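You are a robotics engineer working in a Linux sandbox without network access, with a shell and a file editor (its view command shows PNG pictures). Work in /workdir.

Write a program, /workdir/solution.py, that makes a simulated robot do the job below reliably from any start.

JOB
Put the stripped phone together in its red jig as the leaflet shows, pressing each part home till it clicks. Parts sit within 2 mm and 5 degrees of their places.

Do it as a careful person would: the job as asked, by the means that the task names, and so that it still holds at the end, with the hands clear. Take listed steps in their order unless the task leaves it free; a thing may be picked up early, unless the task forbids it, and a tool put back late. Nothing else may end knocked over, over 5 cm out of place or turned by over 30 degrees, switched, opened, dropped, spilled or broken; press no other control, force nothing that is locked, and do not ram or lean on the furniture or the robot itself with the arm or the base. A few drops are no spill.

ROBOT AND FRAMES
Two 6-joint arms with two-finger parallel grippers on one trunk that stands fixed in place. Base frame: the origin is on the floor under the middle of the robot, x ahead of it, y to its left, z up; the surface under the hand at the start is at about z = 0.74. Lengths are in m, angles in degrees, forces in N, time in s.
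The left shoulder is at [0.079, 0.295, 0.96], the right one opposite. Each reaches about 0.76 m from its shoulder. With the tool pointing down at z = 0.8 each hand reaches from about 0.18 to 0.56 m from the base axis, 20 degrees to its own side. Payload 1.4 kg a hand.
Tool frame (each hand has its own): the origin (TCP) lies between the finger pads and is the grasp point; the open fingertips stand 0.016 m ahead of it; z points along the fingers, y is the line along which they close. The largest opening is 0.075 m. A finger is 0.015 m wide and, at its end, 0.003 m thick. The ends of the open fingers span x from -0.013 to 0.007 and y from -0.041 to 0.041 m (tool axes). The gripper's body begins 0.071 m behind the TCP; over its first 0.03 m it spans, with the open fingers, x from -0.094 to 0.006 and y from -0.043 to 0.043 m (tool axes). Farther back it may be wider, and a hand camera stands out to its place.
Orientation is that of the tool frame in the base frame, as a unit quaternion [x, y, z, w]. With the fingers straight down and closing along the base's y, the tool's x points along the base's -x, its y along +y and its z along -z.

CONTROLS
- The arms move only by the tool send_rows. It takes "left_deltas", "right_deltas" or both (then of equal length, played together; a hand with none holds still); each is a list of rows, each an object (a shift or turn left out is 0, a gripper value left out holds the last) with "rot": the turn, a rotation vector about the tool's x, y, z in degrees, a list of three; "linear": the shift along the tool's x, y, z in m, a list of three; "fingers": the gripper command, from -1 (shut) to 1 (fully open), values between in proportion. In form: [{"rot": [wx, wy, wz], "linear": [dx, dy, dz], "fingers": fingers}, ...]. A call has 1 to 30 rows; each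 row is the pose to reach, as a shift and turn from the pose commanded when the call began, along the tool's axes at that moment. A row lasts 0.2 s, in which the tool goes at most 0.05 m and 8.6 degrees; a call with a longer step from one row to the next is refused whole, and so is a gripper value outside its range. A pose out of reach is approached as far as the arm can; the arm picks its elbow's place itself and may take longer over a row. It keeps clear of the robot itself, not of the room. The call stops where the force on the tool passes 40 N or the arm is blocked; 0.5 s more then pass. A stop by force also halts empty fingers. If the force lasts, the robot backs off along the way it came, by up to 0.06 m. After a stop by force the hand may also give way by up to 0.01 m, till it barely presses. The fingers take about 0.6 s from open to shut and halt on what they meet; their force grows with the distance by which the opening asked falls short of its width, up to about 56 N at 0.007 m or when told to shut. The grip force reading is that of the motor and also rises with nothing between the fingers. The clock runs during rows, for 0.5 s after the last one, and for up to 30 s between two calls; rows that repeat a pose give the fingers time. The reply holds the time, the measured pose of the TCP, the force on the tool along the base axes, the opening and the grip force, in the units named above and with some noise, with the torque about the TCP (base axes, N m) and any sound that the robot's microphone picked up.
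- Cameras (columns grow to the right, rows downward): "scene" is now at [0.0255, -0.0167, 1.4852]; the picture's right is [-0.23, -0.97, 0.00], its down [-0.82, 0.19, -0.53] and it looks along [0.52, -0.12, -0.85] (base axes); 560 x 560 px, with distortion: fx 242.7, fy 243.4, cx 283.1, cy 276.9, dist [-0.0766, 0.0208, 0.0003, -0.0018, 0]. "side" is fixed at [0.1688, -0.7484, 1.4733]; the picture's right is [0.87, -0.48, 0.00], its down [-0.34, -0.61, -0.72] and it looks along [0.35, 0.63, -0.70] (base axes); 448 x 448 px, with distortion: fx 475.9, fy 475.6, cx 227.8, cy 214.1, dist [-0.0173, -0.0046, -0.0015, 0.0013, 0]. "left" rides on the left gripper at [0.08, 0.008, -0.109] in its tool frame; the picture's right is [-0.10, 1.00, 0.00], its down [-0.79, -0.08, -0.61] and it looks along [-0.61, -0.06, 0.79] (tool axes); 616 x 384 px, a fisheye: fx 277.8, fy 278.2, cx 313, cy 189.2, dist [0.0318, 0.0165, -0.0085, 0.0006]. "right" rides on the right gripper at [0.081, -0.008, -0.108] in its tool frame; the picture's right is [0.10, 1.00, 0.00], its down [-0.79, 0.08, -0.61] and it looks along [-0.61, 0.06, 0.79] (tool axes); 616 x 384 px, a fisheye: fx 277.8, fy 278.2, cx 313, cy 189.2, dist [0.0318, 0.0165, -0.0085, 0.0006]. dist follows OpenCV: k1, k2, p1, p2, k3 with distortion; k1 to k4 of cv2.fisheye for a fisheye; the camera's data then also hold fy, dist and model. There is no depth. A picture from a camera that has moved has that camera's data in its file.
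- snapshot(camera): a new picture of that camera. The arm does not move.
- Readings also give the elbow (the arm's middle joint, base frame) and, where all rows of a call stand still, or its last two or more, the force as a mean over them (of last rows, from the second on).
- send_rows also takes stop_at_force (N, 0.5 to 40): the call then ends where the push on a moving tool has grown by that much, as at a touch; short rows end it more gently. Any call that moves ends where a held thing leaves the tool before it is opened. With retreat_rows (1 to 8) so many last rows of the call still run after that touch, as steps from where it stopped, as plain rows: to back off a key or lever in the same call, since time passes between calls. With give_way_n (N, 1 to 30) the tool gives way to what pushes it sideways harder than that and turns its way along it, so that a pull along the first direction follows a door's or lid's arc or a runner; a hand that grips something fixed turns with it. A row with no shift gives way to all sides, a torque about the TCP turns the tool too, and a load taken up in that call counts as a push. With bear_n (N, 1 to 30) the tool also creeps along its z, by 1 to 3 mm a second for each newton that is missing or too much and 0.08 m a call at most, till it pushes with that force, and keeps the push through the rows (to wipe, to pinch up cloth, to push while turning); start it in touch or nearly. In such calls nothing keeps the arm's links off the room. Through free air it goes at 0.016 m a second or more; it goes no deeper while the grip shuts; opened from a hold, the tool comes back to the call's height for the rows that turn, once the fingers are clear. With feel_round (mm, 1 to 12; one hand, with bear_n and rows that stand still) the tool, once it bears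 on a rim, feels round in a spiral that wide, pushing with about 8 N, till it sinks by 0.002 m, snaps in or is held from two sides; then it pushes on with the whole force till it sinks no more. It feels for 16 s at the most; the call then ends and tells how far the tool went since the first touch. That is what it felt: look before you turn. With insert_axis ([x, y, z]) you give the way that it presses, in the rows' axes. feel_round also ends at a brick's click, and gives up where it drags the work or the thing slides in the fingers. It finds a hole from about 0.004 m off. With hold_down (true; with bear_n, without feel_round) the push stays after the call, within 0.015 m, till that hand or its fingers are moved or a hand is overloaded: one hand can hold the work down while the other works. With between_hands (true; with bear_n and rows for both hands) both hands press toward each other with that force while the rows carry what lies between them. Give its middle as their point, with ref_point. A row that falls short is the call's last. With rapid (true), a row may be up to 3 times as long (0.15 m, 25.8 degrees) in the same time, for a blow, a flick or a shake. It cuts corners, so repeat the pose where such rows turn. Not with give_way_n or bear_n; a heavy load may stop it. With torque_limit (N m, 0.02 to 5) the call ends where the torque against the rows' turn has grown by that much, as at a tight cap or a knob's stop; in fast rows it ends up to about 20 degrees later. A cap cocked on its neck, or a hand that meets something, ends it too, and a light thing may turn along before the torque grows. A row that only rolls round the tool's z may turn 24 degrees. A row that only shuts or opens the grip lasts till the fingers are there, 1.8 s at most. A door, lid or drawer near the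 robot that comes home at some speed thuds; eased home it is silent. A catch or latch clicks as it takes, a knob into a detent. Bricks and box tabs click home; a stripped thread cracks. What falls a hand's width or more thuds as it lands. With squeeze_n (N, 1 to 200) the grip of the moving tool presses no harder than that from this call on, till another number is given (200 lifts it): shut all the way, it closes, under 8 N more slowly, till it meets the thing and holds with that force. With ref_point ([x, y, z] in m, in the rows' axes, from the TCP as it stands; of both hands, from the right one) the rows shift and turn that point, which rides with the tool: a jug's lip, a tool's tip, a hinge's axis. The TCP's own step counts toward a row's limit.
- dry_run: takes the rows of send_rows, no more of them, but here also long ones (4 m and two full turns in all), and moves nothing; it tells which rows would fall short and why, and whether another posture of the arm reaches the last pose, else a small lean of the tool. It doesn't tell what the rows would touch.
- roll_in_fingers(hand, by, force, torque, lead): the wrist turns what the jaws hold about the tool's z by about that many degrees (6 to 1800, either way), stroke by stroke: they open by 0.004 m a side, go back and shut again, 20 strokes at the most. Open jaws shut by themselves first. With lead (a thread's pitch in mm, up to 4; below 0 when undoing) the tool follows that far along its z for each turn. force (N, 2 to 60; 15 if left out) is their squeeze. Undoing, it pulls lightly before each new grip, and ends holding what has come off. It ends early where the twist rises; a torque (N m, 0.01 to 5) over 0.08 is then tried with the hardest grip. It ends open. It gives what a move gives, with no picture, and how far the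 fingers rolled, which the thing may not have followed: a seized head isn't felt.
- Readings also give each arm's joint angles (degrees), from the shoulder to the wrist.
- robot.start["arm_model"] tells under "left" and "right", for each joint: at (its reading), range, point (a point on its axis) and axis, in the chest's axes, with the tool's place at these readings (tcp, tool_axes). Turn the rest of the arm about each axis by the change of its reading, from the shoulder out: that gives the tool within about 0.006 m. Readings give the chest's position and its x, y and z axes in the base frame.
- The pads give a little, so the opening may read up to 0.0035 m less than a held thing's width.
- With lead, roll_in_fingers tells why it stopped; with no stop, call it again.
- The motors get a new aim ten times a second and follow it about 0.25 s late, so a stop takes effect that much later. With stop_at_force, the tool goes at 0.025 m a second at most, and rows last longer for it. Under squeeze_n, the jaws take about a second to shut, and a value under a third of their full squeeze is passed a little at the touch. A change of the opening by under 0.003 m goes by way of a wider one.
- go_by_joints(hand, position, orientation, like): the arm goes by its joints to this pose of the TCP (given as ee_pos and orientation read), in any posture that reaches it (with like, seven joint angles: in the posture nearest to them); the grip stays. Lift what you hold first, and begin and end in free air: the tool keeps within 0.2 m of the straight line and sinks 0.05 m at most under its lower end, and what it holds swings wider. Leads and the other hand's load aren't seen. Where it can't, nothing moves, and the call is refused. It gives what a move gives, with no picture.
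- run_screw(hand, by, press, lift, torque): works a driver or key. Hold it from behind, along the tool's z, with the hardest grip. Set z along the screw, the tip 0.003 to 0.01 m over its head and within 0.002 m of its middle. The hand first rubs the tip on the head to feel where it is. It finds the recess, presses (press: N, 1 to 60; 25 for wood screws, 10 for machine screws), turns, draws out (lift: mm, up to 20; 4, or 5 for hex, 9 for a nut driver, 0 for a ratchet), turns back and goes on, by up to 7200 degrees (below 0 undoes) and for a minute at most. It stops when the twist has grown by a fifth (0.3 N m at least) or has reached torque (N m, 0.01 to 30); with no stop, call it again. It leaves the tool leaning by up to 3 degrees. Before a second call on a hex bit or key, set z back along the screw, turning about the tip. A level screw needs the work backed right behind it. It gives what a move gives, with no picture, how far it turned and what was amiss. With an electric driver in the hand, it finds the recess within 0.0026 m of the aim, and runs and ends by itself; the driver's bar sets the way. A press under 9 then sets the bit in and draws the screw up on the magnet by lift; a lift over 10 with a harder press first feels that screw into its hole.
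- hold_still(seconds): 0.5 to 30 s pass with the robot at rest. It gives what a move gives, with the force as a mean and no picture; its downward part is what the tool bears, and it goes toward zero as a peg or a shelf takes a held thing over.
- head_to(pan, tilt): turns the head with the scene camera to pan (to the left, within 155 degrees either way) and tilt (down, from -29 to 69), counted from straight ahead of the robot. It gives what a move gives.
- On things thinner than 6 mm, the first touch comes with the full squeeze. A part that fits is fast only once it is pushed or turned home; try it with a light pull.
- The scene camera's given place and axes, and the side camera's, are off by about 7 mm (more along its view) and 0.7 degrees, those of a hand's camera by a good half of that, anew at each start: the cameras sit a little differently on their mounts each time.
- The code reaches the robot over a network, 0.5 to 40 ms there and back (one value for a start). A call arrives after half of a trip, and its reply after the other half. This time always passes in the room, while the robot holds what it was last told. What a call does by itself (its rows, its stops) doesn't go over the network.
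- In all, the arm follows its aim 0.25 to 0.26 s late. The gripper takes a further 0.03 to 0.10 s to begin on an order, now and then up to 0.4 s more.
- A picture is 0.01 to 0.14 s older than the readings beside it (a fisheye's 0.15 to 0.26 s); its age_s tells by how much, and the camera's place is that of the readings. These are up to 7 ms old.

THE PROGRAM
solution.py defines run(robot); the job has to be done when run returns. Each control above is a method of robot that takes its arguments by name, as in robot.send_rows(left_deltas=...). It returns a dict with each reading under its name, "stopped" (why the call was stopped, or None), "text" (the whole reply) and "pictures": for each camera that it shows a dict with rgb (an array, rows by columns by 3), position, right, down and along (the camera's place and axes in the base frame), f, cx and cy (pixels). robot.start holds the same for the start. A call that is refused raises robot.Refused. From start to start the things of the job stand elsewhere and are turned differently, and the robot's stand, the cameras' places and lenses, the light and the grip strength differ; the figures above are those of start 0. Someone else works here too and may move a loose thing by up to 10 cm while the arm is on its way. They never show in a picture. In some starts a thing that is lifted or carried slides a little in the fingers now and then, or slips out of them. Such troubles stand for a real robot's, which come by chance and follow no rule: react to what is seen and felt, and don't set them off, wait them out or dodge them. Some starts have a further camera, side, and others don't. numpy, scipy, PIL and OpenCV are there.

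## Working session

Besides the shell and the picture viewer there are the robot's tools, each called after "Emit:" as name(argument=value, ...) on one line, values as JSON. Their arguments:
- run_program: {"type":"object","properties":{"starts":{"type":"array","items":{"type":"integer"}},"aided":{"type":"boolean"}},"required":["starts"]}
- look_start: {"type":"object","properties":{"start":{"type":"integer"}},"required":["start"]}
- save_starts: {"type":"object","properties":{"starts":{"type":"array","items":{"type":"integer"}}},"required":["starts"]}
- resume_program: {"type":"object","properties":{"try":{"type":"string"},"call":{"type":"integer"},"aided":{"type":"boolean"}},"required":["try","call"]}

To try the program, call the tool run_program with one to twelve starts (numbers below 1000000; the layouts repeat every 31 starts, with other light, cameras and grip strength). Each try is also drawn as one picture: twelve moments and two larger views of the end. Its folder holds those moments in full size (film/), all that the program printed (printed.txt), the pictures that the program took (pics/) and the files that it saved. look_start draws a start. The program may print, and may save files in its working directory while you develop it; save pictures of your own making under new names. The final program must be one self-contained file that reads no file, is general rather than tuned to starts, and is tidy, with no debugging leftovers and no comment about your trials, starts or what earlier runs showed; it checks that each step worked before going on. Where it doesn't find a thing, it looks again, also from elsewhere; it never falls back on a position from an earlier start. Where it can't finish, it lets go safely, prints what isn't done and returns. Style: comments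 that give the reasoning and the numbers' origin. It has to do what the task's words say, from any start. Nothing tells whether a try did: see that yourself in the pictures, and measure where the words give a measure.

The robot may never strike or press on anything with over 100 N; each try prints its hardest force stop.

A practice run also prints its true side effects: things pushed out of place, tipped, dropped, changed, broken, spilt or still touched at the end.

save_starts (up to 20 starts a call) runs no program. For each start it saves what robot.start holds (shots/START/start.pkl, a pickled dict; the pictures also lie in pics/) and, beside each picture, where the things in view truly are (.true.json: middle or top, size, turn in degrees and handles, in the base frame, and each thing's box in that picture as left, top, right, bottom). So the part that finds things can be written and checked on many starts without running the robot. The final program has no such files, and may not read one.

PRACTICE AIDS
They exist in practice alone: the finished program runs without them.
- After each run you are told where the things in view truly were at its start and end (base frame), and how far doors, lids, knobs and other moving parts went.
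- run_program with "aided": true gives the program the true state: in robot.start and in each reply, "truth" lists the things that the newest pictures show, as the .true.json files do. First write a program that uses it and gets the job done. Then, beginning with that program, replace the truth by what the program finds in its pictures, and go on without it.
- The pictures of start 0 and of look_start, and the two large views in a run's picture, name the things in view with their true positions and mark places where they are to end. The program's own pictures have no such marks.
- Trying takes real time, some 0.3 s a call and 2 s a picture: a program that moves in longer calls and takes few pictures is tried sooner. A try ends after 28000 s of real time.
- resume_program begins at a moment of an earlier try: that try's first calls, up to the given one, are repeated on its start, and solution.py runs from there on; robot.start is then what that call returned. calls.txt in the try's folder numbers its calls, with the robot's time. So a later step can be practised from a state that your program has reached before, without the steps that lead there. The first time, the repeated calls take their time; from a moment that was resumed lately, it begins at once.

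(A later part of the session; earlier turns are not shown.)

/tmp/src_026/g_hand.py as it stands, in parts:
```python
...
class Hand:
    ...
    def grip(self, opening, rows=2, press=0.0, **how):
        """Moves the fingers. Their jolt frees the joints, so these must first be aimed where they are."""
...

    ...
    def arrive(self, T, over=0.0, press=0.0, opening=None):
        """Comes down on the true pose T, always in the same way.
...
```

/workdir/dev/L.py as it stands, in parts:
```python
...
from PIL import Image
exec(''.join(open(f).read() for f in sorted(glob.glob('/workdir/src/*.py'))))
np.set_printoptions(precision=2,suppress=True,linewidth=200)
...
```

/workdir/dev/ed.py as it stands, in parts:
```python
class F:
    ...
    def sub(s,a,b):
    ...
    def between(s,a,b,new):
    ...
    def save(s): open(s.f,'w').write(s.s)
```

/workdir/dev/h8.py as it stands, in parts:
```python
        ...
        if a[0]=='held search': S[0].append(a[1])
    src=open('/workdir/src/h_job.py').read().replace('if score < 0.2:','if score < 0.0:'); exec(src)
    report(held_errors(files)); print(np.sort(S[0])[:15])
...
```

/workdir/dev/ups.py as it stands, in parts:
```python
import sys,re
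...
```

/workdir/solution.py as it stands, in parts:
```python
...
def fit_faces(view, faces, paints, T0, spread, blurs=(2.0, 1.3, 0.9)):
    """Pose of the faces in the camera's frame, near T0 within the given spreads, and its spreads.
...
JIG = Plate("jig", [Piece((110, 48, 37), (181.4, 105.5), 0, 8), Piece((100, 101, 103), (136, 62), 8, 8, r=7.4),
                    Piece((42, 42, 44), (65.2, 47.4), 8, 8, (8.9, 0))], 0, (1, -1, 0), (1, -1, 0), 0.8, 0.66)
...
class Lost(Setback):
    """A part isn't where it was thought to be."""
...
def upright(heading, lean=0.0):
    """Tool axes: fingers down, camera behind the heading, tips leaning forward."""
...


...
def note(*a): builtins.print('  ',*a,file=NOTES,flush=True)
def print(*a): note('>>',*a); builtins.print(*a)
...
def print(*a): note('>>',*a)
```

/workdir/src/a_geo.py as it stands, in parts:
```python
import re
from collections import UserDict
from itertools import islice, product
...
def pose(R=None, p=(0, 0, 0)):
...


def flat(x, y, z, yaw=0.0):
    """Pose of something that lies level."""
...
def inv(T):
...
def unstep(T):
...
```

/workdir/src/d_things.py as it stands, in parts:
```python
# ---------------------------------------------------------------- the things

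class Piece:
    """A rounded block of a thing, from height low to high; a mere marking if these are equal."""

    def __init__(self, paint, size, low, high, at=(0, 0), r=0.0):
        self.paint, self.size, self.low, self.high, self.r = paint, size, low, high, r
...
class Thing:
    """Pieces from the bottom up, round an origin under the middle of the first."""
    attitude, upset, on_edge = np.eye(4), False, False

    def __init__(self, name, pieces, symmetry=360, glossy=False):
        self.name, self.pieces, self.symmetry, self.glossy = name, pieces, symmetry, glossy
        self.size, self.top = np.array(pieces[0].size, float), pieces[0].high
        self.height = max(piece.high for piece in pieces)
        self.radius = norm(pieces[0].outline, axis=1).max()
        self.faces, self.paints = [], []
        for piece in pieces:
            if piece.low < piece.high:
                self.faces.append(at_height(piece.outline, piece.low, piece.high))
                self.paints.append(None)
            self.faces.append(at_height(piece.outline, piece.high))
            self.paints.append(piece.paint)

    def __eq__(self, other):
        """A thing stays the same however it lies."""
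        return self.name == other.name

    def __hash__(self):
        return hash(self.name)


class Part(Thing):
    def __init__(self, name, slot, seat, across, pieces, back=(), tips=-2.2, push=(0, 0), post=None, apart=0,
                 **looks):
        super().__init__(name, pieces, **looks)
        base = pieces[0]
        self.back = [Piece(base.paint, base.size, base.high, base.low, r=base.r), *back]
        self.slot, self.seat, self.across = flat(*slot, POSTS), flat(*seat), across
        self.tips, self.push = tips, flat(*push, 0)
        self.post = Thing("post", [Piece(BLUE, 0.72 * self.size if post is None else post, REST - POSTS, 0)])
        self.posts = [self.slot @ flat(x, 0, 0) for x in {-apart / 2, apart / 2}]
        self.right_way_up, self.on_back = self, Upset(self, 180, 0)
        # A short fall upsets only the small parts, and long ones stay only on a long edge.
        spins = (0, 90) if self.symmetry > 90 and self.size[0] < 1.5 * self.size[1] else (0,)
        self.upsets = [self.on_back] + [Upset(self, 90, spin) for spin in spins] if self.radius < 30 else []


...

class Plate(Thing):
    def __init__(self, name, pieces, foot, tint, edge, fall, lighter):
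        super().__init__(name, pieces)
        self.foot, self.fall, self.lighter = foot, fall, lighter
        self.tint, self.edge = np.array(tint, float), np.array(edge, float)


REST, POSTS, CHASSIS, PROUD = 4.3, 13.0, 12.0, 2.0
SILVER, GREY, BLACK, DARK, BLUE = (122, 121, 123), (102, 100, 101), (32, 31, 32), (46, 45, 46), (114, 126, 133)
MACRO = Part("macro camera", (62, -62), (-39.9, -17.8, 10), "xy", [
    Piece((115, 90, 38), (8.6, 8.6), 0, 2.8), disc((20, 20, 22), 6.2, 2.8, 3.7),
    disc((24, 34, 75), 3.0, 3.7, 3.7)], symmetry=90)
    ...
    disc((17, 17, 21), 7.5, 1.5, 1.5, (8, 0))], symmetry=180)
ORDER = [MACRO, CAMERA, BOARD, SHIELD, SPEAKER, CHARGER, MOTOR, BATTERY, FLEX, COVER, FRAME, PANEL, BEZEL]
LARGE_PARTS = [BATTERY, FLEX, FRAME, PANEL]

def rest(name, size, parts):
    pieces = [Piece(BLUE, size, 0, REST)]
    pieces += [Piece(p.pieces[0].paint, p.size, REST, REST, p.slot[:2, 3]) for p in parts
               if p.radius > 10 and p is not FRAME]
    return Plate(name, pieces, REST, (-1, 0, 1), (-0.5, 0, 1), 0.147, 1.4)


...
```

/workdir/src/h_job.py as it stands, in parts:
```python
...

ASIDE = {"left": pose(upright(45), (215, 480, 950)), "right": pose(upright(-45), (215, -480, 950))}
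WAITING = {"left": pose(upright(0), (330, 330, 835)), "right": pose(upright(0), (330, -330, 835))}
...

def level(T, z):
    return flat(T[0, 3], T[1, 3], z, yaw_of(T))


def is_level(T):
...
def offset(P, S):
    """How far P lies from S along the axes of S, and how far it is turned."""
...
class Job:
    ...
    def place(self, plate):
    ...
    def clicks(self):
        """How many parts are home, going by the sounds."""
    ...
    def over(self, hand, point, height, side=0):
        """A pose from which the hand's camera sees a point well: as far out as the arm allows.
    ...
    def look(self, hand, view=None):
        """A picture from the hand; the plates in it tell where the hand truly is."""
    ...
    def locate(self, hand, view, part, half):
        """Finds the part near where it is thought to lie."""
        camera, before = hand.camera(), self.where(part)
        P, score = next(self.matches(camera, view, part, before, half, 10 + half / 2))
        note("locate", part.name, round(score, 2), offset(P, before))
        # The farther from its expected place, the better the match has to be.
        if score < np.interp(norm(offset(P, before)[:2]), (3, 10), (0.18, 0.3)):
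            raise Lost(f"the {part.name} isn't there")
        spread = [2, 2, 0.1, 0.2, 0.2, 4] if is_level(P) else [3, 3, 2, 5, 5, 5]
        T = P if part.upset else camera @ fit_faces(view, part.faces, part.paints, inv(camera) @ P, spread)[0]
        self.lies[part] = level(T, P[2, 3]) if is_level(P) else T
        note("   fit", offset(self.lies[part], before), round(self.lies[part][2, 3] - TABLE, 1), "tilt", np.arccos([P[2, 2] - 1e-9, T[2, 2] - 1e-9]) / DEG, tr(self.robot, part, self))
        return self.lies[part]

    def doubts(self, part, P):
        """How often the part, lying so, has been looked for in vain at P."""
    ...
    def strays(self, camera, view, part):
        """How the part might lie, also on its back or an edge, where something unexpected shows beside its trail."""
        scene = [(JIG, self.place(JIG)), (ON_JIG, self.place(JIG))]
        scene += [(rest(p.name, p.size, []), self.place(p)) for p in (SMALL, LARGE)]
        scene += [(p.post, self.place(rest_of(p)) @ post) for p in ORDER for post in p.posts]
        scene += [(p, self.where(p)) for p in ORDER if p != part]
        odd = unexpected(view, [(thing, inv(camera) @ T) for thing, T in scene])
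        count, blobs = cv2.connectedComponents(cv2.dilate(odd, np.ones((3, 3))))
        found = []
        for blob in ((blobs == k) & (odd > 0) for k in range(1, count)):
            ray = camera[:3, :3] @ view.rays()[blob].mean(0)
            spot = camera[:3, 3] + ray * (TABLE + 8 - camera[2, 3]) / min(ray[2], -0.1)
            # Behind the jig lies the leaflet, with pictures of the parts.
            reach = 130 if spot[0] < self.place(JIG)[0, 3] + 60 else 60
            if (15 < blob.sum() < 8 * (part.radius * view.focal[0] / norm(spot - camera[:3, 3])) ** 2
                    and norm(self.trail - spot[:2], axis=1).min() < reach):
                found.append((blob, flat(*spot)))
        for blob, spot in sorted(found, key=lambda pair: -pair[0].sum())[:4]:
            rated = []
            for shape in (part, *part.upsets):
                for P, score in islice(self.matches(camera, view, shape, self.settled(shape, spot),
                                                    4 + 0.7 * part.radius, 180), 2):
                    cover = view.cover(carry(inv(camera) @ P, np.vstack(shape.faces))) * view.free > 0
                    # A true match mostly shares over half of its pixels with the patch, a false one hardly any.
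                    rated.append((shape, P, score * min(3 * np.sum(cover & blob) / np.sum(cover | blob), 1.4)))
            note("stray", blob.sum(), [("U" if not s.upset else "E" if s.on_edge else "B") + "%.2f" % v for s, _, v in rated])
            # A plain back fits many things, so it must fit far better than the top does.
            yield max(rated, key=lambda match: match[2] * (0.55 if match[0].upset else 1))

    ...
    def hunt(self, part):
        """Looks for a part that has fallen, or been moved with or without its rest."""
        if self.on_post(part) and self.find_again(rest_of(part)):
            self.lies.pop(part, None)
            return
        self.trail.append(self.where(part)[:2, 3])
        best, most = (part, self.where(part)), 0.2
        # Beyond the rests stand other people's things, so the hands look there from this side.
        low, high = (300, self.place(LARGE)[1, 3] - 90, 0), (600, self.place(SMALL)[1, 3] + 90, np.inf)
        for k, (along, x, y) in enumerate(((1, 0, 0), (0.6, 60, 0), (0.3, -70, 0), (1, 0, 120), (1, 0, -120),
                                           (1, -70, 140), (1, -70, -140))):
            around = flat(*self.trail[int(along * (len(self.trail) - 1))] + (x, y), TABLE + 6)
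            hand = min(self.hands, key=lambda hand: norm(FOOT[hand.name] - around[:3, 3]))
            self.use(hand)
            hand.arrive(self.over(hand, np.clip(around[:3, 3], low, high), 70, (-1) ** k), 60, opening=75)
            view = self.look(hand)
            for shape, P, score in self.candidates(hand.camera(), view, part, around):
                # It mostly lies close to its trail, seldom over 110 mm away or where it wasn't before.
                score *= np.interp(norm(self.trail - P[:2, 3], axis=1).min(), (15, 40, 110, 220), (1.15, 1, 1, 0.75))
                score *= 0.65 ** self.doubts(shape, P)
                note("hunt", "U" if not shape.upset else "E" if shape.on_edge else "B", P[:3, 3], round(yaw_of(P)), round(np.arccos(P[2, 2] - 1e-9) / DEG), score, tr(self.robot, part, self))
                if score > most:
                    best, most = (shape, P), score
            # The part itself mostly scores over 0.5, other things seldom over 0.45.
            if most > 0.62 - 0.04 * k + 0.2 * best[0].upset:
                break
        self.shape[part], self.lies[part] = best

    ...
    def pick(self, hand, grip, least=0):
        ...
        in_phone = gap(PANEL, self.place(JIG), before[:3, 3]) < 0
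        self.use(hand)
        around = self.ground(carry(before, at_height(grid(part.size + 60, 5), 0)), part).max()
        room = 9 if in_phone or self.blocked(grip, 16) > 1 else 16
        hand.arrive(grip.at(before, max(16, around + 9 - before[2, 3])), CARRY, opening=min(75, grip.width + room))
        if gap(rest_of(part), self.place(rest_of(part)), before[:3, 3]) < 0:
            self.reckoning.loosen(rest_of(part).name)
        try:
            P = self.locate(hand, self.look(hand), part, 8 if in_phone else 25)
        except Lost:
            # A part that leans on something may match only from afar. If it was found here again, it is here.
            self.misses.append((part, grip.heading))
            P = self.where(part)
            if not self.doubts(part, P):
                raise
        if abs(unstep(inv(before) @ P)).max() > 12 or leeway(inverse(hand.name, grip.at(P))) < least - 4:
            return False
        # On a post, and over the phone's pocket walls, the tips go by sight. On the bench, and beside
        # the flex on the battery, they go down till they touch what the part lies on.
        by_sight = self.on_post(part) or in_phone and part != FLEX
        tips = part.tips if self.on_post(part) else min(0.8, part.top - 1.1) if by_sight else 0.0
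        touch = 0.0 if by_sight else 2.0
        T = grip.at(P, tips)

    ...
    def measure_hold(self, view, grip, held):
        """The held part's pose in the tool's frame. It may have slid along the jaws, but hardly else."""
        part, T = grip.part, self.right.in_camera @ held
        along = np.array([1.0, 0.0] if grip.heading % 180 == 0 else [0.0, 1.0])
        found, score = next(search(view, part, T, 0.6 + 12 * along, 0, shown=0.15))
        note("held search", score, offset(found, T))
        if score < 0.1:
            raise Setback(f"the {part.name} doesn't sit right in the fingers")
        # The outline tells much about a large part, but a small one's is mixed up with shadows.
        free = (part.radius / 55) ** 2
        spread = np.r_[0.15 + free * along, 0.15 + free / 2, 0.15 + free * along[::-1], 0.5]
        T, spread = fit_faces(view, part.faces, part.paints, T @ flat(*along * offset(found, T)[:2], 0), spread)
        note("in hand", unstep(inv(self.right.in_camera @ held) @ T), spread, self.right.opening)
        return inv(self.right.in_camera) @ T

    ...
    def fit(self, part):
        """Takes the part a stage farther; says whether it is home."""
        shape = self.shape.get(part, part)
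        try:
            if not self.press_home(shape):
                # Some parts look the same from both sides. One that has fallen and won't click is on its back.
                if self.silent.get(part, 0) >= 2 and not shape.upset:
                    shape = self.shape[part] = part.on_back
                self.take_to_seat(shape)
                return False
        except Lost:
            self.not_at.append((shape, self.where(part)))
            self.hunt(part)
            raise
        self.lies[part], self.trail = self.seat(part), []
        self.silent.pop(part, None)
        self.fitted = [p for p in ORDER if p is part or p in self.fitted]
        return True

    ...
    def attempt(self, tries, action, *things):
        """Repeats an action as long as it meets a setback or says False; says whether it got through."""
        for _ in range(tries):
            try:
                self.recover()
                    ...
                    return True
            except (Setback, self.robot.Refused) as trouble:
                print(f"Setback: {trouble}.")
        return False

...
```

Emit:
run_program(starts=[2,14,7,9,20,28], aided=true)

```text
start 2: the program ran to its end; ended at 657 s after 215 calls; force stops 0; side effects: none; picture: runs/028_start2/film.png
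truly, at the start (base frame, m): main camera middle [0.49, 0.05, 0.755], turned -57.0 degrees; macro camera middle [0.524, -0.002, 0.755], turned -57.0 degrees; green main board middle [0.502, 0.132, 0.755], turned -57.0 degrees; copper shield middle [0.623, 0.061, 0.754], turned -57.0 degrees; vibration motor middle [0.457, 0.102, 0.755], turned -57.0 degrees; blue charging board middle [0.569, 0.027, 0.754], turned -57.0 degrees; black loudspeaker middle [0.556, 0.166, 0.755], turned -57.0 degrees; white phone battery middle [0.434, -0.4, 0.755], turned -111.0 degrees; orange flex strip middle [0.395, -0.499, 0.754], turned -111.0 degrees; black board cover middle [0.588, 0.113, 0.756], turned -57.0 degrees; silver inner frame middle [0.497, -0.481, 0.756], turned -111.0 degrees; grey back panel middle [0.586, -0.515, 0.754], turned -111.0 degrees; twin lens bezel middle [0.536, 0.079, 0.754], turned -57.0 degrees; small parts rest middle [0.543, 0.084, 0.746], turned -57.0 degrees; large parts rest middle [0.501, -0.482, 0.746], turned -111.0 degrees; orange plug middle [0.429, 0.473, 0.745], turned -90.0 degrees
truly, at the end (base frame, m): main camera middle [0.49, 0.05, 0.755], turned -57.0 degrees; macro camera middle [0.607, -0.036, 0.742], turned 98.0 degrees; green main board middle [0.502, 0.132, 0.755], turned -57.0 degrees; copper shield middle [0.623, 0.061, 0.754], turned -57.0 degrees; vibration motor middle [0.457, 0.102, 0.755], turned -57.0 degrees; blue charging board middle [0.569, 0.027, 0.754], turned -57.0 degrees; black loudspeaker middle [0.556, 0.166, 0.755], turned -57.0 degrees; white phone battery middle [0.434, -0.4, 0.755], turned -111.0 degrees; orange flex strip middle [0.395, -0.499, 0.754], turned -111.0 degrees; black board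 cover middle [0.588, 0.113, 0.756], turned -57.0 degrees; silver inner frame middle [0.497, -0.481, 0.756], turned -111.0 degrees; grey back panel middle [0.586, -0.515, 0.754], turned -111.0 degrees; twin lens bezel middle [0.536, 0.079, 0.754], turned -57.0 degrees; bare chassis middle [0.528, -0.19, 0.75], turned -90.0 degrees; large parts rest middle [0.501, -0.482, 0.746], turned -111.0 degrees; small parts rest middle [0.543, 0.084, 0.746], turned -57.0 degrees

start 14: the program ran to its end; ended at 1933 s after 470 calls; force stops 0; side effects: none; picture: runs/028_start14/film.png
truly, at the start (base frame, m): main camera middle [0.446, 0.053, 0.755], turned -74.0 degrees; green main board middle [0.481, 0.127, 0.755], turned -74.0 degrees; copper shield middle [0.576, 0.025, 0.754], turned -74.0 degrees; vibration motor middle [0.429, 0.113, 0.755], turned -74.0 degrees; blue charging board middle [0.514, 0.008, 0.754], turned -74.0 degrees; black loudspeaker middle [0.543, 0.144, 0.755], turned -74.0 degrees; white phone battery middle [0.519, -0.308, 0.755], turned -116.0 degrees; orange flex strip middle [0.471, -0.403, 0.754], turned -116.0 degrees; black board cover middle [0.557, 0.084, 0.756], turned -74.0 degrees; silver inner frame middle [0.574, -0.394, 0.756], turned -116.0 degrees; grey back panel middle [0.66, -0.437, 0.754], turned -116.0 degrees; twin lens bezel middle [0.498, 0.068, 0.754], turned -74.0 degrees; bare chassis middle [0.578, -0.14, 0.75], turned -90.0 degrees; small parts rest middle [0.505, 0.07, 0.746], turned -74.0 degrees; large parts rest middle [0.578, -0.396, 0.746], turned -116.0 degrees
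truly, at the end (base frame, m): main camera middle [0.56, -0.084, 0.753], turned -180.0 degrees; macro camera middle [0.56, -0.1, 0.753], turned 0.0 degrees; green main board middle [0.586, -0.095, 0.752], turned -89.0 degrees; copper shield middle [0.584, -0.029, 0.749], turned -115.0 degrees; vibration motor middle [0.429, 0.114, 0.755], turned -74.0 degrees; blue charging board middle [0.512, 0.011, 0.754], turned -72.0 degrees; black loudspeaker middle [0.542, 0.146, 0.755], turned -74.0 degrees; white phone battery middle [0.519, -0.308, 0.755], turned -116.0 degrees; orange flex strip middle [0.471, -0.403, 0.754], turned -116.0 degrees; black board cover middle [0.557, 0.086, 0.756], turned -74.0 degrees; silver inner frame middle [0.574, -0.394, 0.756], turned -116.0 degrees; grey back panel middle [0.66, -0.437, 0.754], turned -116.0 degrees; twin lens bezel middle [0.497, 0.069, 0.754], turned -74.0 degrees; orange plug middle [0.479, 0.523, 0.745], turned -90.0 degrees; large parts rest middle [0.578, -0.396, 0.746], turned -116.0 degrees; bare chassis middle [0.578, -0.14, 0.75], turned -90.0 degrees

start 7: the program ran to its end; ended at 1709 s after 314 calls; force stops 0; side effects: none; picture: runs/028_start7/film.png
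truly, at the start (base frame, m): main camera middle [0.464, 0.139, 0.755], turned -94.0 degrees; green main board middle [0.522, 0.197, 0.755], turned -94.0 degrees; copper shield middle [0.578, 0.069, 0.754], turned -94.0 degrees; blue charging board middle [0.514, 0.074, 0.754], turned -94.0 degrees; black loudspeaker middle [0.586, 0.193, 0.755], turned -94.0 degrees; white phone battery middle [0.37, -0.358, 0.755], turned -85.0 degrees; orange flex strip middle [0.379, -0.464, 0.754], turned -85.0 degrees; black board cover middle [0.58, 0.131, 0.756], turned -94.0 degrees; silver inner frame middle [0.462, -0.403, 0.756], turned -85.0 degrees; grey back panel middle [0.558, -0.395, 0.754], turned -85.0 degrees; twin lens bezel middle [0.518, 0.135, 0.754], turned -94.0 degrees; bare chassis middle [0.528, -0.14, 0.75], turned -90.0 degrees; small parts rest middle [0.526, 0.135, 0.746], turned -94.0 degrees
truly, at the end (base frame, m): main camera middle [0.51, -0.084, 0.753], turned -180.0 degrees; macro camera middle [0.461, 0.079, 0.755], turned -94.0 degrees; green main board middle [0.523, 0.198, 0.755], turned -94.0 degrees; copper shield middle [0.578, 0.071, 0.754], turned -94.0 degrees; vibration motor middle [0.469, 0.202, 0.755], turned -94.0 degrees; blue charging board middle [0.514, 0.075, 0.754], turned -94.0 degrees; black loudspeaker middle [0.634, -0.115, 0.749], turned 80.0 degrees; white phone battery middle [0.37, -0.358, 0.755], turned -85.0 degrees; orange flex strip middle [0.379, -0.464, 0.754], turned -85.0 degrees; black board cover middle [0.58, 0.133, 0.756], turned -94.0 degrees; silver inner frame middle [0.462, -0.403, 0.756], turned -85.0 degrees; grey back panel middle [0.558, -0.389, 0.754], turned -88.0 degrees; twin lens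 bezel middle [0.519, 0.137, 0.754], turned -94.0 degrees; large parts rest middle [0.466, -0.402, 0.746], turned -85.0 degrees; orange plug middle [0.429, 0.523, 0.745], turned -90.0 degrees; bare chassis middle [0.528, -0.14, 0.75], turned -90.0 degrees

start 9: the program ran to its end; ended at 474 s after 174 calls; force stops 0; side effects: none; picture: runs/028_start9/film.png
truly, at the start (base frame, m): main camera middle [0.432, -0.025, 0.755], turned -79.0 degrees; macro camera middle [0.443, -0.085, 0.755], turned -79.0 degrees; green main board middle [0.473, 0.046, 0.755], turned -79.0 degrees; copper shield middle [0.559, -0.064, 0.754], turned -79.0 degrees; vibration motor middle [0.42, 0.036, 0.755], turned -79.0 degrees; blue charging board middle [0.496, -0.075, 0.754], turned -79.0 degrees; black loudspeaker middle [0.536, 0.058, 0.755], turned -79.0 degrees; white phone battery middle [0.422, -0.41, 0.755], turned -114.0 degrees; orange flex strip middle [0.379, -0.507, 0.754], turned -114.0 degrees; black board cover middle [0.546, -0.003, 0.756], turned -79.0 degrees; silver inner frame middle [0.482, -0.493, 0.756], turned -114.0 degrees; grey back panel middle [0.569, -0.532, 0.754], turned -114.0 degrees; twin lens bezel middle [0.485, -0.015, 0.754], turned -79.0 degrees; bare chassis middle [0.478, -0.24, 0.75], turned -90.0 degrees; small parts rest middle [0.493, -0.013, 0.746], turned -79.0 degrees; large parts rest middle [0.485, -0.495, 0.746], turned -114.0 degrees
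truly, at the end (base frame, m): main camera middle [0.46, -0.184, 0.753], turned -91.0 degrees; macro camera middle [0.46, -0.2, 0.753], turned -90.0 degrees; green main board middle [0.473, 0.046, 0.755], turned -79.0 degrees; copper shield middle [0.559, -0.064, 0.754], turned -79.0 degrees; vibration motor middle [0.457, -0.294, 0.752], turned -3.0 degrees; blue charging board middle [0.496, -0.075, 0.754], turned -79.0 degrees; black loudspeaker middle [0.536, 0.058, 0.755], turned -79.0 degrees; white phone battery middle [0.422, -0.41, 0.755], turned -114.0 degrees; orange flex strip middle [0.379, -0.507, 0.754], turned -114.0 degrees; black board cover middle [0.546, -0.003, 0.756], turned -79.0 degrees; silver inner frame middle [0.482, -0.493, 0.756], turned -114.0 degrees; grey back panel middle [0.569, -0.532, 0.754], turned -114.0 degrees; twin lens bezel middle [0.485, -0.015, 0.754], turned -79.0 degrees; orange plug middle [0.379, 0.423, 0.745], turned -90.0 degrees; bare chassis middle [0.478, -0.24, 0.75], turned -90.0 degrees; large parts rest middle [0.485, -0.495, 0.746], turned -114.0 degrees

start 20: the program ran to its end; ended at 1360 s after 409 calls; force stops 0; side effects: none; picture: runs/028_start20/film.png
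truly, at the start (base frame, m): main camera middle [0.439, 0.156, 0.755], turned -112.0 degrees; macro camera middle [0.415, 0.099, 0.755], turned -112.0 degrees; green main board middle [0.512, 0.193, 0.755], turned -112.0 degrees; copper shield middle [0.524, 0.054, 0.754], turned -112.0 degrees; vibration motor middle [0.462, 0.214, 0.755], turned -112.0 degrees; blue charging board middle [0.465, 0.078, 0.754], turned -112.0 degrees; black loudspeaker middle [0.571, 0.169, 0.755], turned -112.0 degrees; white phone battery middle [0.512, -0.301, 0.755], turned -88.0 degrees; orange flex strip middle [0.515, -0.407, 0.754], turned -88.0 degrees; black board cover middle [0.546, 0.112, 0.756], turned -112.0 degrees; silver inner frame middle [0.601, -0.351, 0.756], turned -88.0 degrees; grey back panel middle [0.697, -0.348, 0.754], turned -88.0 degrees; twin lens bezel middle [0.489, 0.136, 0.754], turned -112.0 degrees; bare chassis middle [0.528, -0.14, 0.75], turned -90.0 degrees; small parts rest middle [0.496, 0.133, 0.746], turned -112.0 degrees; large parts rest middle [0.605, -0.35, 0.746], turned -88.0 degrees
truly, at the end (base frame, m): main camera middle [0.51, -0.084, 0.753], turned 90.0 degrees; macro camera middle [0.415, 0.099, 0.755], turned -112.0 degrees; green main board middle [0.536, -0.095, 0.752], turned -89.0 degrees; copper shield middle [0.54, -0.093, 0.755], turned 91.0 degrees; vibration motor middle [0.462, 0.214, 0.755], turned -112.0 degrees; blue charging board middle [0.465, 0.078, 0.754], turned -112.0 degrees; black loudspeaker middle [0.571, 0.169, 0.755], turned -112.0 degrees; white phone battery middle [0.512, -0.301, 0.755], turned -88.0 degrees; orange flex strip middle [0.515, -0.407, 0.754], turned -88.0 degrees;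 black board cover middle [0.546, 0.112, 0.756], turned -112.0 degrees; silver inner frame middle [0.601, -0.351, 0.756], turned -88.0 degrees; grey back panel middle [0.697, -0.348, 0.754], turned -88.0 degrees; twin lens bezel middle [0.487, 0.131, 0.754], turned -111.0 degrees; orange plug middle [0.429, 0.523, 0.745], turned -90.0 degrees; small parts rest middle [0.496, 0.133, 0.746], turned -112.0 degrees; bare chassis middle [0.528, -0.14, 0.75], turned -90.0 degrees

start 28: the program ran to its end; ended at 294 s after 114 calls; force stops 0; side effects: none; picture: runs/028_start28/film.png
truly, at the start (base frame, m): main camera middle [0.352, 0.127, 0.755], turned -83.0 degrees; macro camera middle [0.36, 0.066, 0.755], turned -83.0 degrees; green main board middle [0.398, 0.196, 0.755], turned -83.0 degrees; copper shield middle [0.477, 0.08, 0.754], turned -83.0 degrees; vibration motor middle [0.344, 0.189, 0.755], turned -83.0 degrees; blue charging board middle [0.413, 0.073, 0.754], turned -83.0 degrees; black loudspeaker middle [0.462, 0.203, 0.755], turned -83.0 degrees; white phone battery middle [0.41, -0.416, 0.755], turned -67.0 degrees; orange flex strip middle [0.451, -0.514, 0.754], turned -67.0 degrees; black board cover middle [0.467, 0.142, 0.756], turned -83.0 degrees; silver inner frame middle [0.511, -0.43, 0.756], turned -67.0 degrees; grey back panel middle [0.6, -0.392, 0.754], turned -67.0 degrees; twin lens bezel middle [0.406, 0.134, 0.754], turned -83.0 degrees; small parts rest middle [0.414, 0.135, 0.746], turned -83.0 degrees; bare chassis middle [0.478, -0.14, 0.75], turned -90.0 degrees; orange plug middle [0.379, 0.523, 0.745], turned -90.0 degrees
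truly, at the end (base frame, m): main camera middle [0.352, 0.128, 0.755], turned -83.0 degrees; macro camera middle [0.46, -0.1, 0.753], turned -90.0 degrees; green main board middle [0.398, 0.196, 0.755], turned -83.0 degrees; copper shield middle [0.477, 0.08, 0.754], turned -83.0 degrees; vibration motor middle [0.457, -0.194, 0.752], turned -90.0 degrees; blue charging board middle [0.413, 0.073, 0.754], turned -83.0 degrees; black loudspeaker middle [0.495, -0.194, 0.753], turned -92.0 degrees; white phone battery middle [0.41, -0.416, 0.755], turned -67.0 degrees; orange flex strip middle [0.451, -0.514, 0.754], turned -67.0 degrees; black board cover middle [0.467, 0.142, 0.756], turned -83.0 degrees; silver inner frame middle [0.511, -0.43, 0.756], turned -67.0 degrees; grey back panel middle [0.6, -0.392, 0.754], turned -67.0 degrees; twin lens bezel middle [0.406, 0.134, 0.754], turned -83.0 degrees; small parts rest middle [0.414, 0.135, 0.746], turned -83.0 degrees; orange plug middle [0.379, 0.523, 0.745], turned -90.0 degrees; large parts rest middle [0.515, -0.428, 0.746], turned -67.0 degrees
```

```bash
cd /workdir; for s in 2 14 7 9 20 28; do echo == $s; awk '/UPSET/{u=1} u&&/hunt/{sub(/.*TRUTH/,""); printf "   first:%s\n",$0; u=0} /RESULT/{print}' runs/028_start$s/notes.txt | sed 's/  */ /g' | cut -c1-100; done; python3 dev/ups.py 028_start2 macro 4 24;  python3 dev/ups.py 028_start14 shield 4 26
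```

```text
== 2
 first: abs [607. -36.] yaw 98.0 tilt 180 z [0. 5.]
 RESULT macro camera True False 175 TRUTH abs [607. -36.] yaw 98.0 tilt 180 z [0. 5.]
== 14
 first: [103.9 -17.2 104. ] tilt 90 z [ 8. 17.]
 RESULT macro camera True True 88 TRUTH [-0.1 -0.2 90. ] tilt 0 z [10. 15.]
 first: abs [526. -13.] yaw -58.0 tilt 90 z [ 5. 17.]
 RESULT main camera True True 67 TRUTH [ -0.1 -0.2 -90. ] tilt 0 z [10. 15.]
 first: [ 14.8 26.1 -84. ] tilt 9 z [ 8. 17.]
 RESULT main board True True 36 TRUTH [-0.2 0.1 1. ] tilt 0 z [10. 14.]
 first: abs [584. -29.] yaw -115.0 tilt 90 z [ 0. 18.]
 RESULT copper shield True False 172 TRUTH abs [584. -29.] yaw -115.0 tilt 90 z [ 0. 18.]
== 7
 first: abs [486. 35.] yaw 141.0 tilt 90 z [ 0. 12.]
 RESULT main camera True True 75 TRUTH [ -0.1 -0.2 -90. ] tilt 0 z [10. 15.]
 first: abs [ 634. -115.] yaw 80.0 tilt 90 z [ 0. 18.]
 RESULT loudspeaker True False 170 TRUTH abs [ 634. -115.] yaw 80.0 tilt 90 z [ 0. 18.]
== 9
 RESULT macro camera True True 25 TRUTH [-0.1 -0.2 0. ] tilt 0 z [10. 15.]
 RESULT main camera True True 16 TRUTH [-0.1 -0.2 0. ] tilt 0 z [10. 15.]
 first: [ -39.8 2.3 -113. ] tilt 180 z [10. 14.]
 RESULT vibration motor True True 78 TRUTH [ 0.2 -0.7 87. ] tilt 0 z [10. 14.]
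== 20
 first: abs [489. 29.] yaw 73.0 tilt 154 z [ 0. 10.]
 RESULT main camera True True 107 TRUTH [ -0.1 -0.2 180. ] tilt 0 z [10. 15.]
 first: abs [540. -5.] yaw 25.0 tilt 90 z [ 0. 36.]
 RESULT main board True True 42 TRUTH [-0.2 0.1 1. ] tilt 0 z [10. 14.]
 first: abs [528. -24.] yaw 82.0 tilt 180 z [0. 2.]
 RESULT copper shield True False 175 TRUTH [ 3.6 0.3 -179. ] tilt 177 z [13. 16.]
== 28
 RESULT macro camera True True 31 TRUTH [-0.1 -0.2 0. ] tilt 0 z [10. 15.]
 RESULT loudspeaker True True 17 TRUTH [ 0.1 0.4 -2. ] tilt 0 z [10. 15.]
 RESULT vibration motor True True 17 TRUTH [ 0.2 -0.7 0. ] tilt 0 z [10. 14.]
UPSET macro camera [514 -84.93] 63 [515 -84.97 786] [ 0. -0.5 0.1]
[64] hunt U [ 471 -122 748 ] 28 0 0.17 TRUTH abs [607 -36.] yaw 98.0 tilt 180 z [0. 5.]
locate macro camera 0.02 [-20. 11. -22.5]
[86] hunt U [ 470 -122 748 ] 5 0 0.18 TRUTH abs [607 -36.] yaw 98.0 tilt 180 z [0. 5.]
>> Setback: the macro camera isn't there.
locate macro camera 0.02 [2.5 9. 5.63]
closed 4.2 0.4 [ 0.56 1.63 0.6 -0.02 0.51 -0.03]
>> Setback: the fingers missed the macro camera.
locate macro camera 0.02 [ 10.5 -25. 16.87]
closed 2.8 0.1 [-0.76 -1.54 0.3 0.24 -0.3 -0.05]
>> Setback: the fingers missed the macro camera.
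locate macro camera 0.02 [-22.4 11.3 -11.25]
closed 4.10 0.0 [-0.63 -0.67 -0.31 0.25 0.26 -0.06]
>> Setback: the fingers missed the macro camera.
locate macro camera 0.02 [-20.5 11. -22.5]
closed 3.8 0.0 [-0.04 1.37 0.24 0.14 0.15 0.09]
>> Setback: the fingers missed the macro camera.
locate macro camera 0.02 [ 5. -23. 22.5]
closed 4.10 1.6 [-1.5 0.02 0.57 0.07 -0.37 -0.14]
>> Setback: the fingers missed the macro camera.
of 68
UPSET copper shield [594 -56.47] 57 [594 -56.25 785] [ 0.2 0.5 -0.1]
[309] hunt U [600 -62.46 740 ] 9 0 0.71 TRUTH abs [584 -29.] yaw -115 tilt 90 z [ 0. 18.]
relay right Grip(0, 32, 0)
locate copper shield 0.2 [-25.22 -20.86 -11.25]
[337] hunt E [599 -55.98 740 ] -14 0 0.51 TRUTH abs [584 -29.] yaw -115 tilt 90 z [ 0. 18.]
>> Setback: the copper shield isn't there.
relay right Grip(90, 36, 0)
locate copper shield 0.25 [-1.12 2.24 5.63]
relay right Grip(-90, -24, 0)
locate copper shield 0.4 [-10.09 -21.3 5.63]
relay right Grip(-90, -20, 0)
locate copper shield 0.41 [-11.2 -19.73 16.88]
[365] hunt E [599 -57.5 740 ] -21 0 0.78 TRUTH abs [584 -29.] yaw -115 tilt 90 z [ 0. 18.]
>> Setback: the copper shield is out of reach.
relay right Grip(90, 36, 0)
locate copper shield 0.32 [-2.24 3.36 22.5 ]
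[385] hunt U [601 -63.44 740 ] 9 0 0.48 TRUTH abs [584 -29.] yaw -115 tilt 90 z [ 0. 18.]
>> Setback: the copper shield is out of reach.
relay right Grip(0, 32, 0)
locate copper shield 0.2 [-27.67 -19.67 -8.44]
closed 29.1 0.8 [-6.5 -0.74 -4.72 0.46 -0.8 -0.08]
>> Setback: the fingers missed the copper shield.
of 72
```

```bash
cd /workdir; cat > /tmp/edit3.py <<'E'
exec(open('/workdir/dev/ed.py').read())
f=F('a_geo.py')
f.sub("import re\n",'''"""Puts the stripped phone together in its jig. Lengths are in mm, angles in degrees, forces in N.

The head camera finds the jig and the two rests with the parts. The arms' readings are several mm and
degrees off, so every picture from a hand fits the rims of these three plates, and a Kalman filter
learns from that where the hands truly are. Each part, in the leaflet's order, is then found on its
post, taken (by way of the bare bench if the right hand can't take it as its seat needs), measured in
the fingers, let go just over its seat, looked at, and pressed till it is heard to click. A part that
has slipped or been moved is looked for, and one that has fallen upside down is turned over.
"""
import re
''')
f=F('d_things.py')
f.sub('''# ---------------------------------------------------------------- the things

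''','''# ---------------------------------------------------------------- the things

# The build of this phone and its rests, measured in close pictures from the hands to about 0.3 mm.
# Paints are red, green and blue in per cent of the bench's grey; None is a colour that can't be told.

''')
f.sub('''    """Pieces from the bottom up, round an origin under the middle of the first."""
''','''    """Pieces from the bottom up, round an origin under the middle of the first.

    Its symmetry is the least turn after which it looks the same.
    """
''')
f.sub('''class Part(Thing):
''','''class Part(Thing):
    """A part of the phone.

    slot: its place on its rest; seat: its place in the jig, with the height over the bench;
    across: the axes along which the fingers have room to open at the seat; back: markings underneath;
    tips: the fingertips' height over its underside when it is taken from its post;
    push: where it is pressed; post, apart: the size of what it lies on, and the distance if there are two.
    """

''')
f.sub('''class Plate(Thing):
''','''class Plate(Thing):
    """The jig or a rest, whose rim serves as a landmark.

    foot: the height at which its colour ends on a side that faces the camera; tint, edge: the mixes
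    of red, green and blue that tell it from the bench and that show its rim most sharply;
    fall, lighter: by how much its tint exceeds the bench's, and how many times lighter it is.
    """

''')
f.sub('''REST, POSTS, CHASSIS, PROUD = 4.3''','''# Heights of a rest's top, its posts and the chassis' walls, and of a part over its seat before it clicks.
REST, POSTS, CHASSIS, PROUD = 4.3''')
f.sub('''ORDER = [MACRO,''','''# The leaflet's order.
ORDER = [MACRO,''')
f.sub('''def rest(name, size, parts):
''','''def rest(name, size, parts):
    """A rest with those of the parts on it that show from afar."""
''')
f=F('h_job.py')
f.between("ASIDE = {","\n\n\ndef level",'''# Where a hand is out of the head camera's view, and where it is out of the other hand's way.
ASIDE = {"left": pose(upright(45), (215, 480, 950)), "right": pose(upright(-45), (215, -480, 950))}
WAITING = {"left": pose(upright(0), (330, 330, 835)), "right": pose(upright(0), (330, -330, 835))}
CARRY = 40.0                    # the tips' height on the way: twice that of the tallest part on its post
SQUEEZE = 20.0                  # just over a third of the full squeeze, below which the jaws overshoot
BACKWARD, FORWARD = -38, 66     # the leans at which the gripper's body nears the bench, and the wrist its stop''')
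f.sub('''                if self.silent.get(part, 0) >= 2 and not shape.upset:''','''                if self.silent.get(part, 0) >= (2 if part.upsets else 4) and not shape.upset:''')
f.sub('''        T, spread = fit_faces(view, part.faces, part.paints, T @ flat(*along * offset(found, T)[:2], 0), spread)
        note("in hand", unstep(inv(self.right.in_camera @ held) @ T), spread, self.right.opening)''','''        T = fit_faces(view, part.faces, part.paints, T @ flat(*along * offset(found, T)[:2], 0), spread)[0]
        note("in hand", unstep(inv(self.right.in_camera @ held) @ T), self.right.opening)''')
f.sub('''            except (Setback, self.robot.Refused) as trouble:''','''            except (Setback, self.robot.Refused, np.linalg.LinAlgError) as trouble:''')
E
python3 /tmp/edit3.py; cat > dev/final.py <<'E'
import glob,re
s=''.join(open(f).read() for f in sorted(glob.glob('/workdir/src/*.py')))
s=re.sub(r'(?m)^ *note\(.*\)\n','',s)
s=re.sub(r'\n    def __repr__\(self\):\n.*\n','',s)
s=s.rstrip()+'\n'
open('/workdir/solution.py','w').write(s); compile(s,'s','exec')
print(len(s.split('\n')),'lines; long:',[(i+1,len(l)) for i,l in enumerate(s.split('\n')) if len(l)>120], 'left:',re.findall(r'\bnote\b|\btr\(|robot\.n\b|robot\.last|truth',s))
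E
python3 dev/final.py; python3 -m pyflakes solution.py 2>&1 | head; python3 -m pycodestyle --max-line-length=120 solution.py 2>&1 | head; grep -n -B3 "^# -------" solution.py | grep -v "^--" | awk -F'[-:]' '{print}' | head -50
```

```text
1838 lines; long: [] left: []
python3.13: No module named pyflakes
python3.13: No module named pycodestyle
18-from scipy.spatial.transform import Rotation
19-from scipy.special import ndtr
20-
21:# ---------------------------------------------------------------- geometry
100-    return np.vstack([np.c_[xy, np.full(len(xy), float(z))] for z in heights])
101-
102-
103:# ---------------------------------------------------------------- pictures
377-    return cv2.medianBlur(np.uint8(odd * view.free * cv2.erode(np.float32(known)[label], near)), 3)
378-
379-
380:# ---------------------------------------------------------------- the gripper in its camera
433-    return tool if spread[:3].max() < 0.5 else None
434-
435-
436:# ---------------------------------------------------------------- the things
596-                           Piece(GREY, (136, 62), 8, CHASSIS, r=7.4), Piece(DARK, (65.2, 47.4), 10, 10, (8.9, 0))])
597-
598-
599:# ---------------------------------------------------------------- plates as landmarks
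675-    return np.median(colour[free], 0) if free.sum() > 40 else None
676-
677-
678:# ---------------------------------------------------------------- the arm's build
829-        self.P = (self.P + self.P.T) / 2
830-
831-
832:# ---------------------------------------------------------------- moving a hand
1032-        return fit is not None
1033-
1034-
1035:# ---------------------------------------------------------------- grips
1058-        for along in [a for a in (0, -10, 10, -20, 20, -30, 30) if a == 0 or abs(a) <= spare]:
1059-            for lean in range(-24, 37, 4):
1060-                yield Grip(part, heading, lean, along)
1061:# ---------------------------------------------------------------- the job
```

```bash
cd /workdir; cat > /tmp/edit4.py <<'E'
exec(open('/workdir/dev/ed.py').read())
f=F('g_hand.py'); f.s=f.s.rstrip()+'\n\n\n'; f.save()
f=F('h_job.py')
f.between('''        try:
            P = self.locate(hand, self.look(hand), part, 8 if in_phone''','''        if abs(unstep(inv(before) @ P))''','''        try:
            P = self.locate(hand, self.look(hand), part, 8 if in_phone or self.trail else 25)
        except Lost:
            self.misses.append((part, grip.heading))
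            raise
''')
f.sub('''            raise Lost(f"the {part.name} isn't there")
''','''            # A part that leans on something may match only from afar. If it was found here again, it is here.
            if score > 0.08 and self.doubts(part, before):
                return before
            raise Lost(f"the {part.name} isn't there")
''')
f.sub('''            reach = 130 if spot[0] < self.place(JIG)[0, 3] + 60 else 60
''','''            reach = 130 if spot[0] < self.place(JIG)[0, 3] + 90 else 60
''')
f.sub('''            hand.arrive(self.over(hand, np.clip(around[:3, 3], low, high), 70, (-1) ** k), 60, opening=75)
''','''            side = (-1) ** (k + len(self.not_at))
            hand.arrive(self.over(hand, np.clip(around[:3, 3], low, high), 70, side), 60, opening=75)
''')
E
python3 /tmp/edit4.py; python3 dev/final.py; cp solution.py /workdir/dev/final_v1.py; rm -rf /tmp/src_029; cp -r src /tmp/src_029
```

```text
1841 lines; long: [] left: []
```

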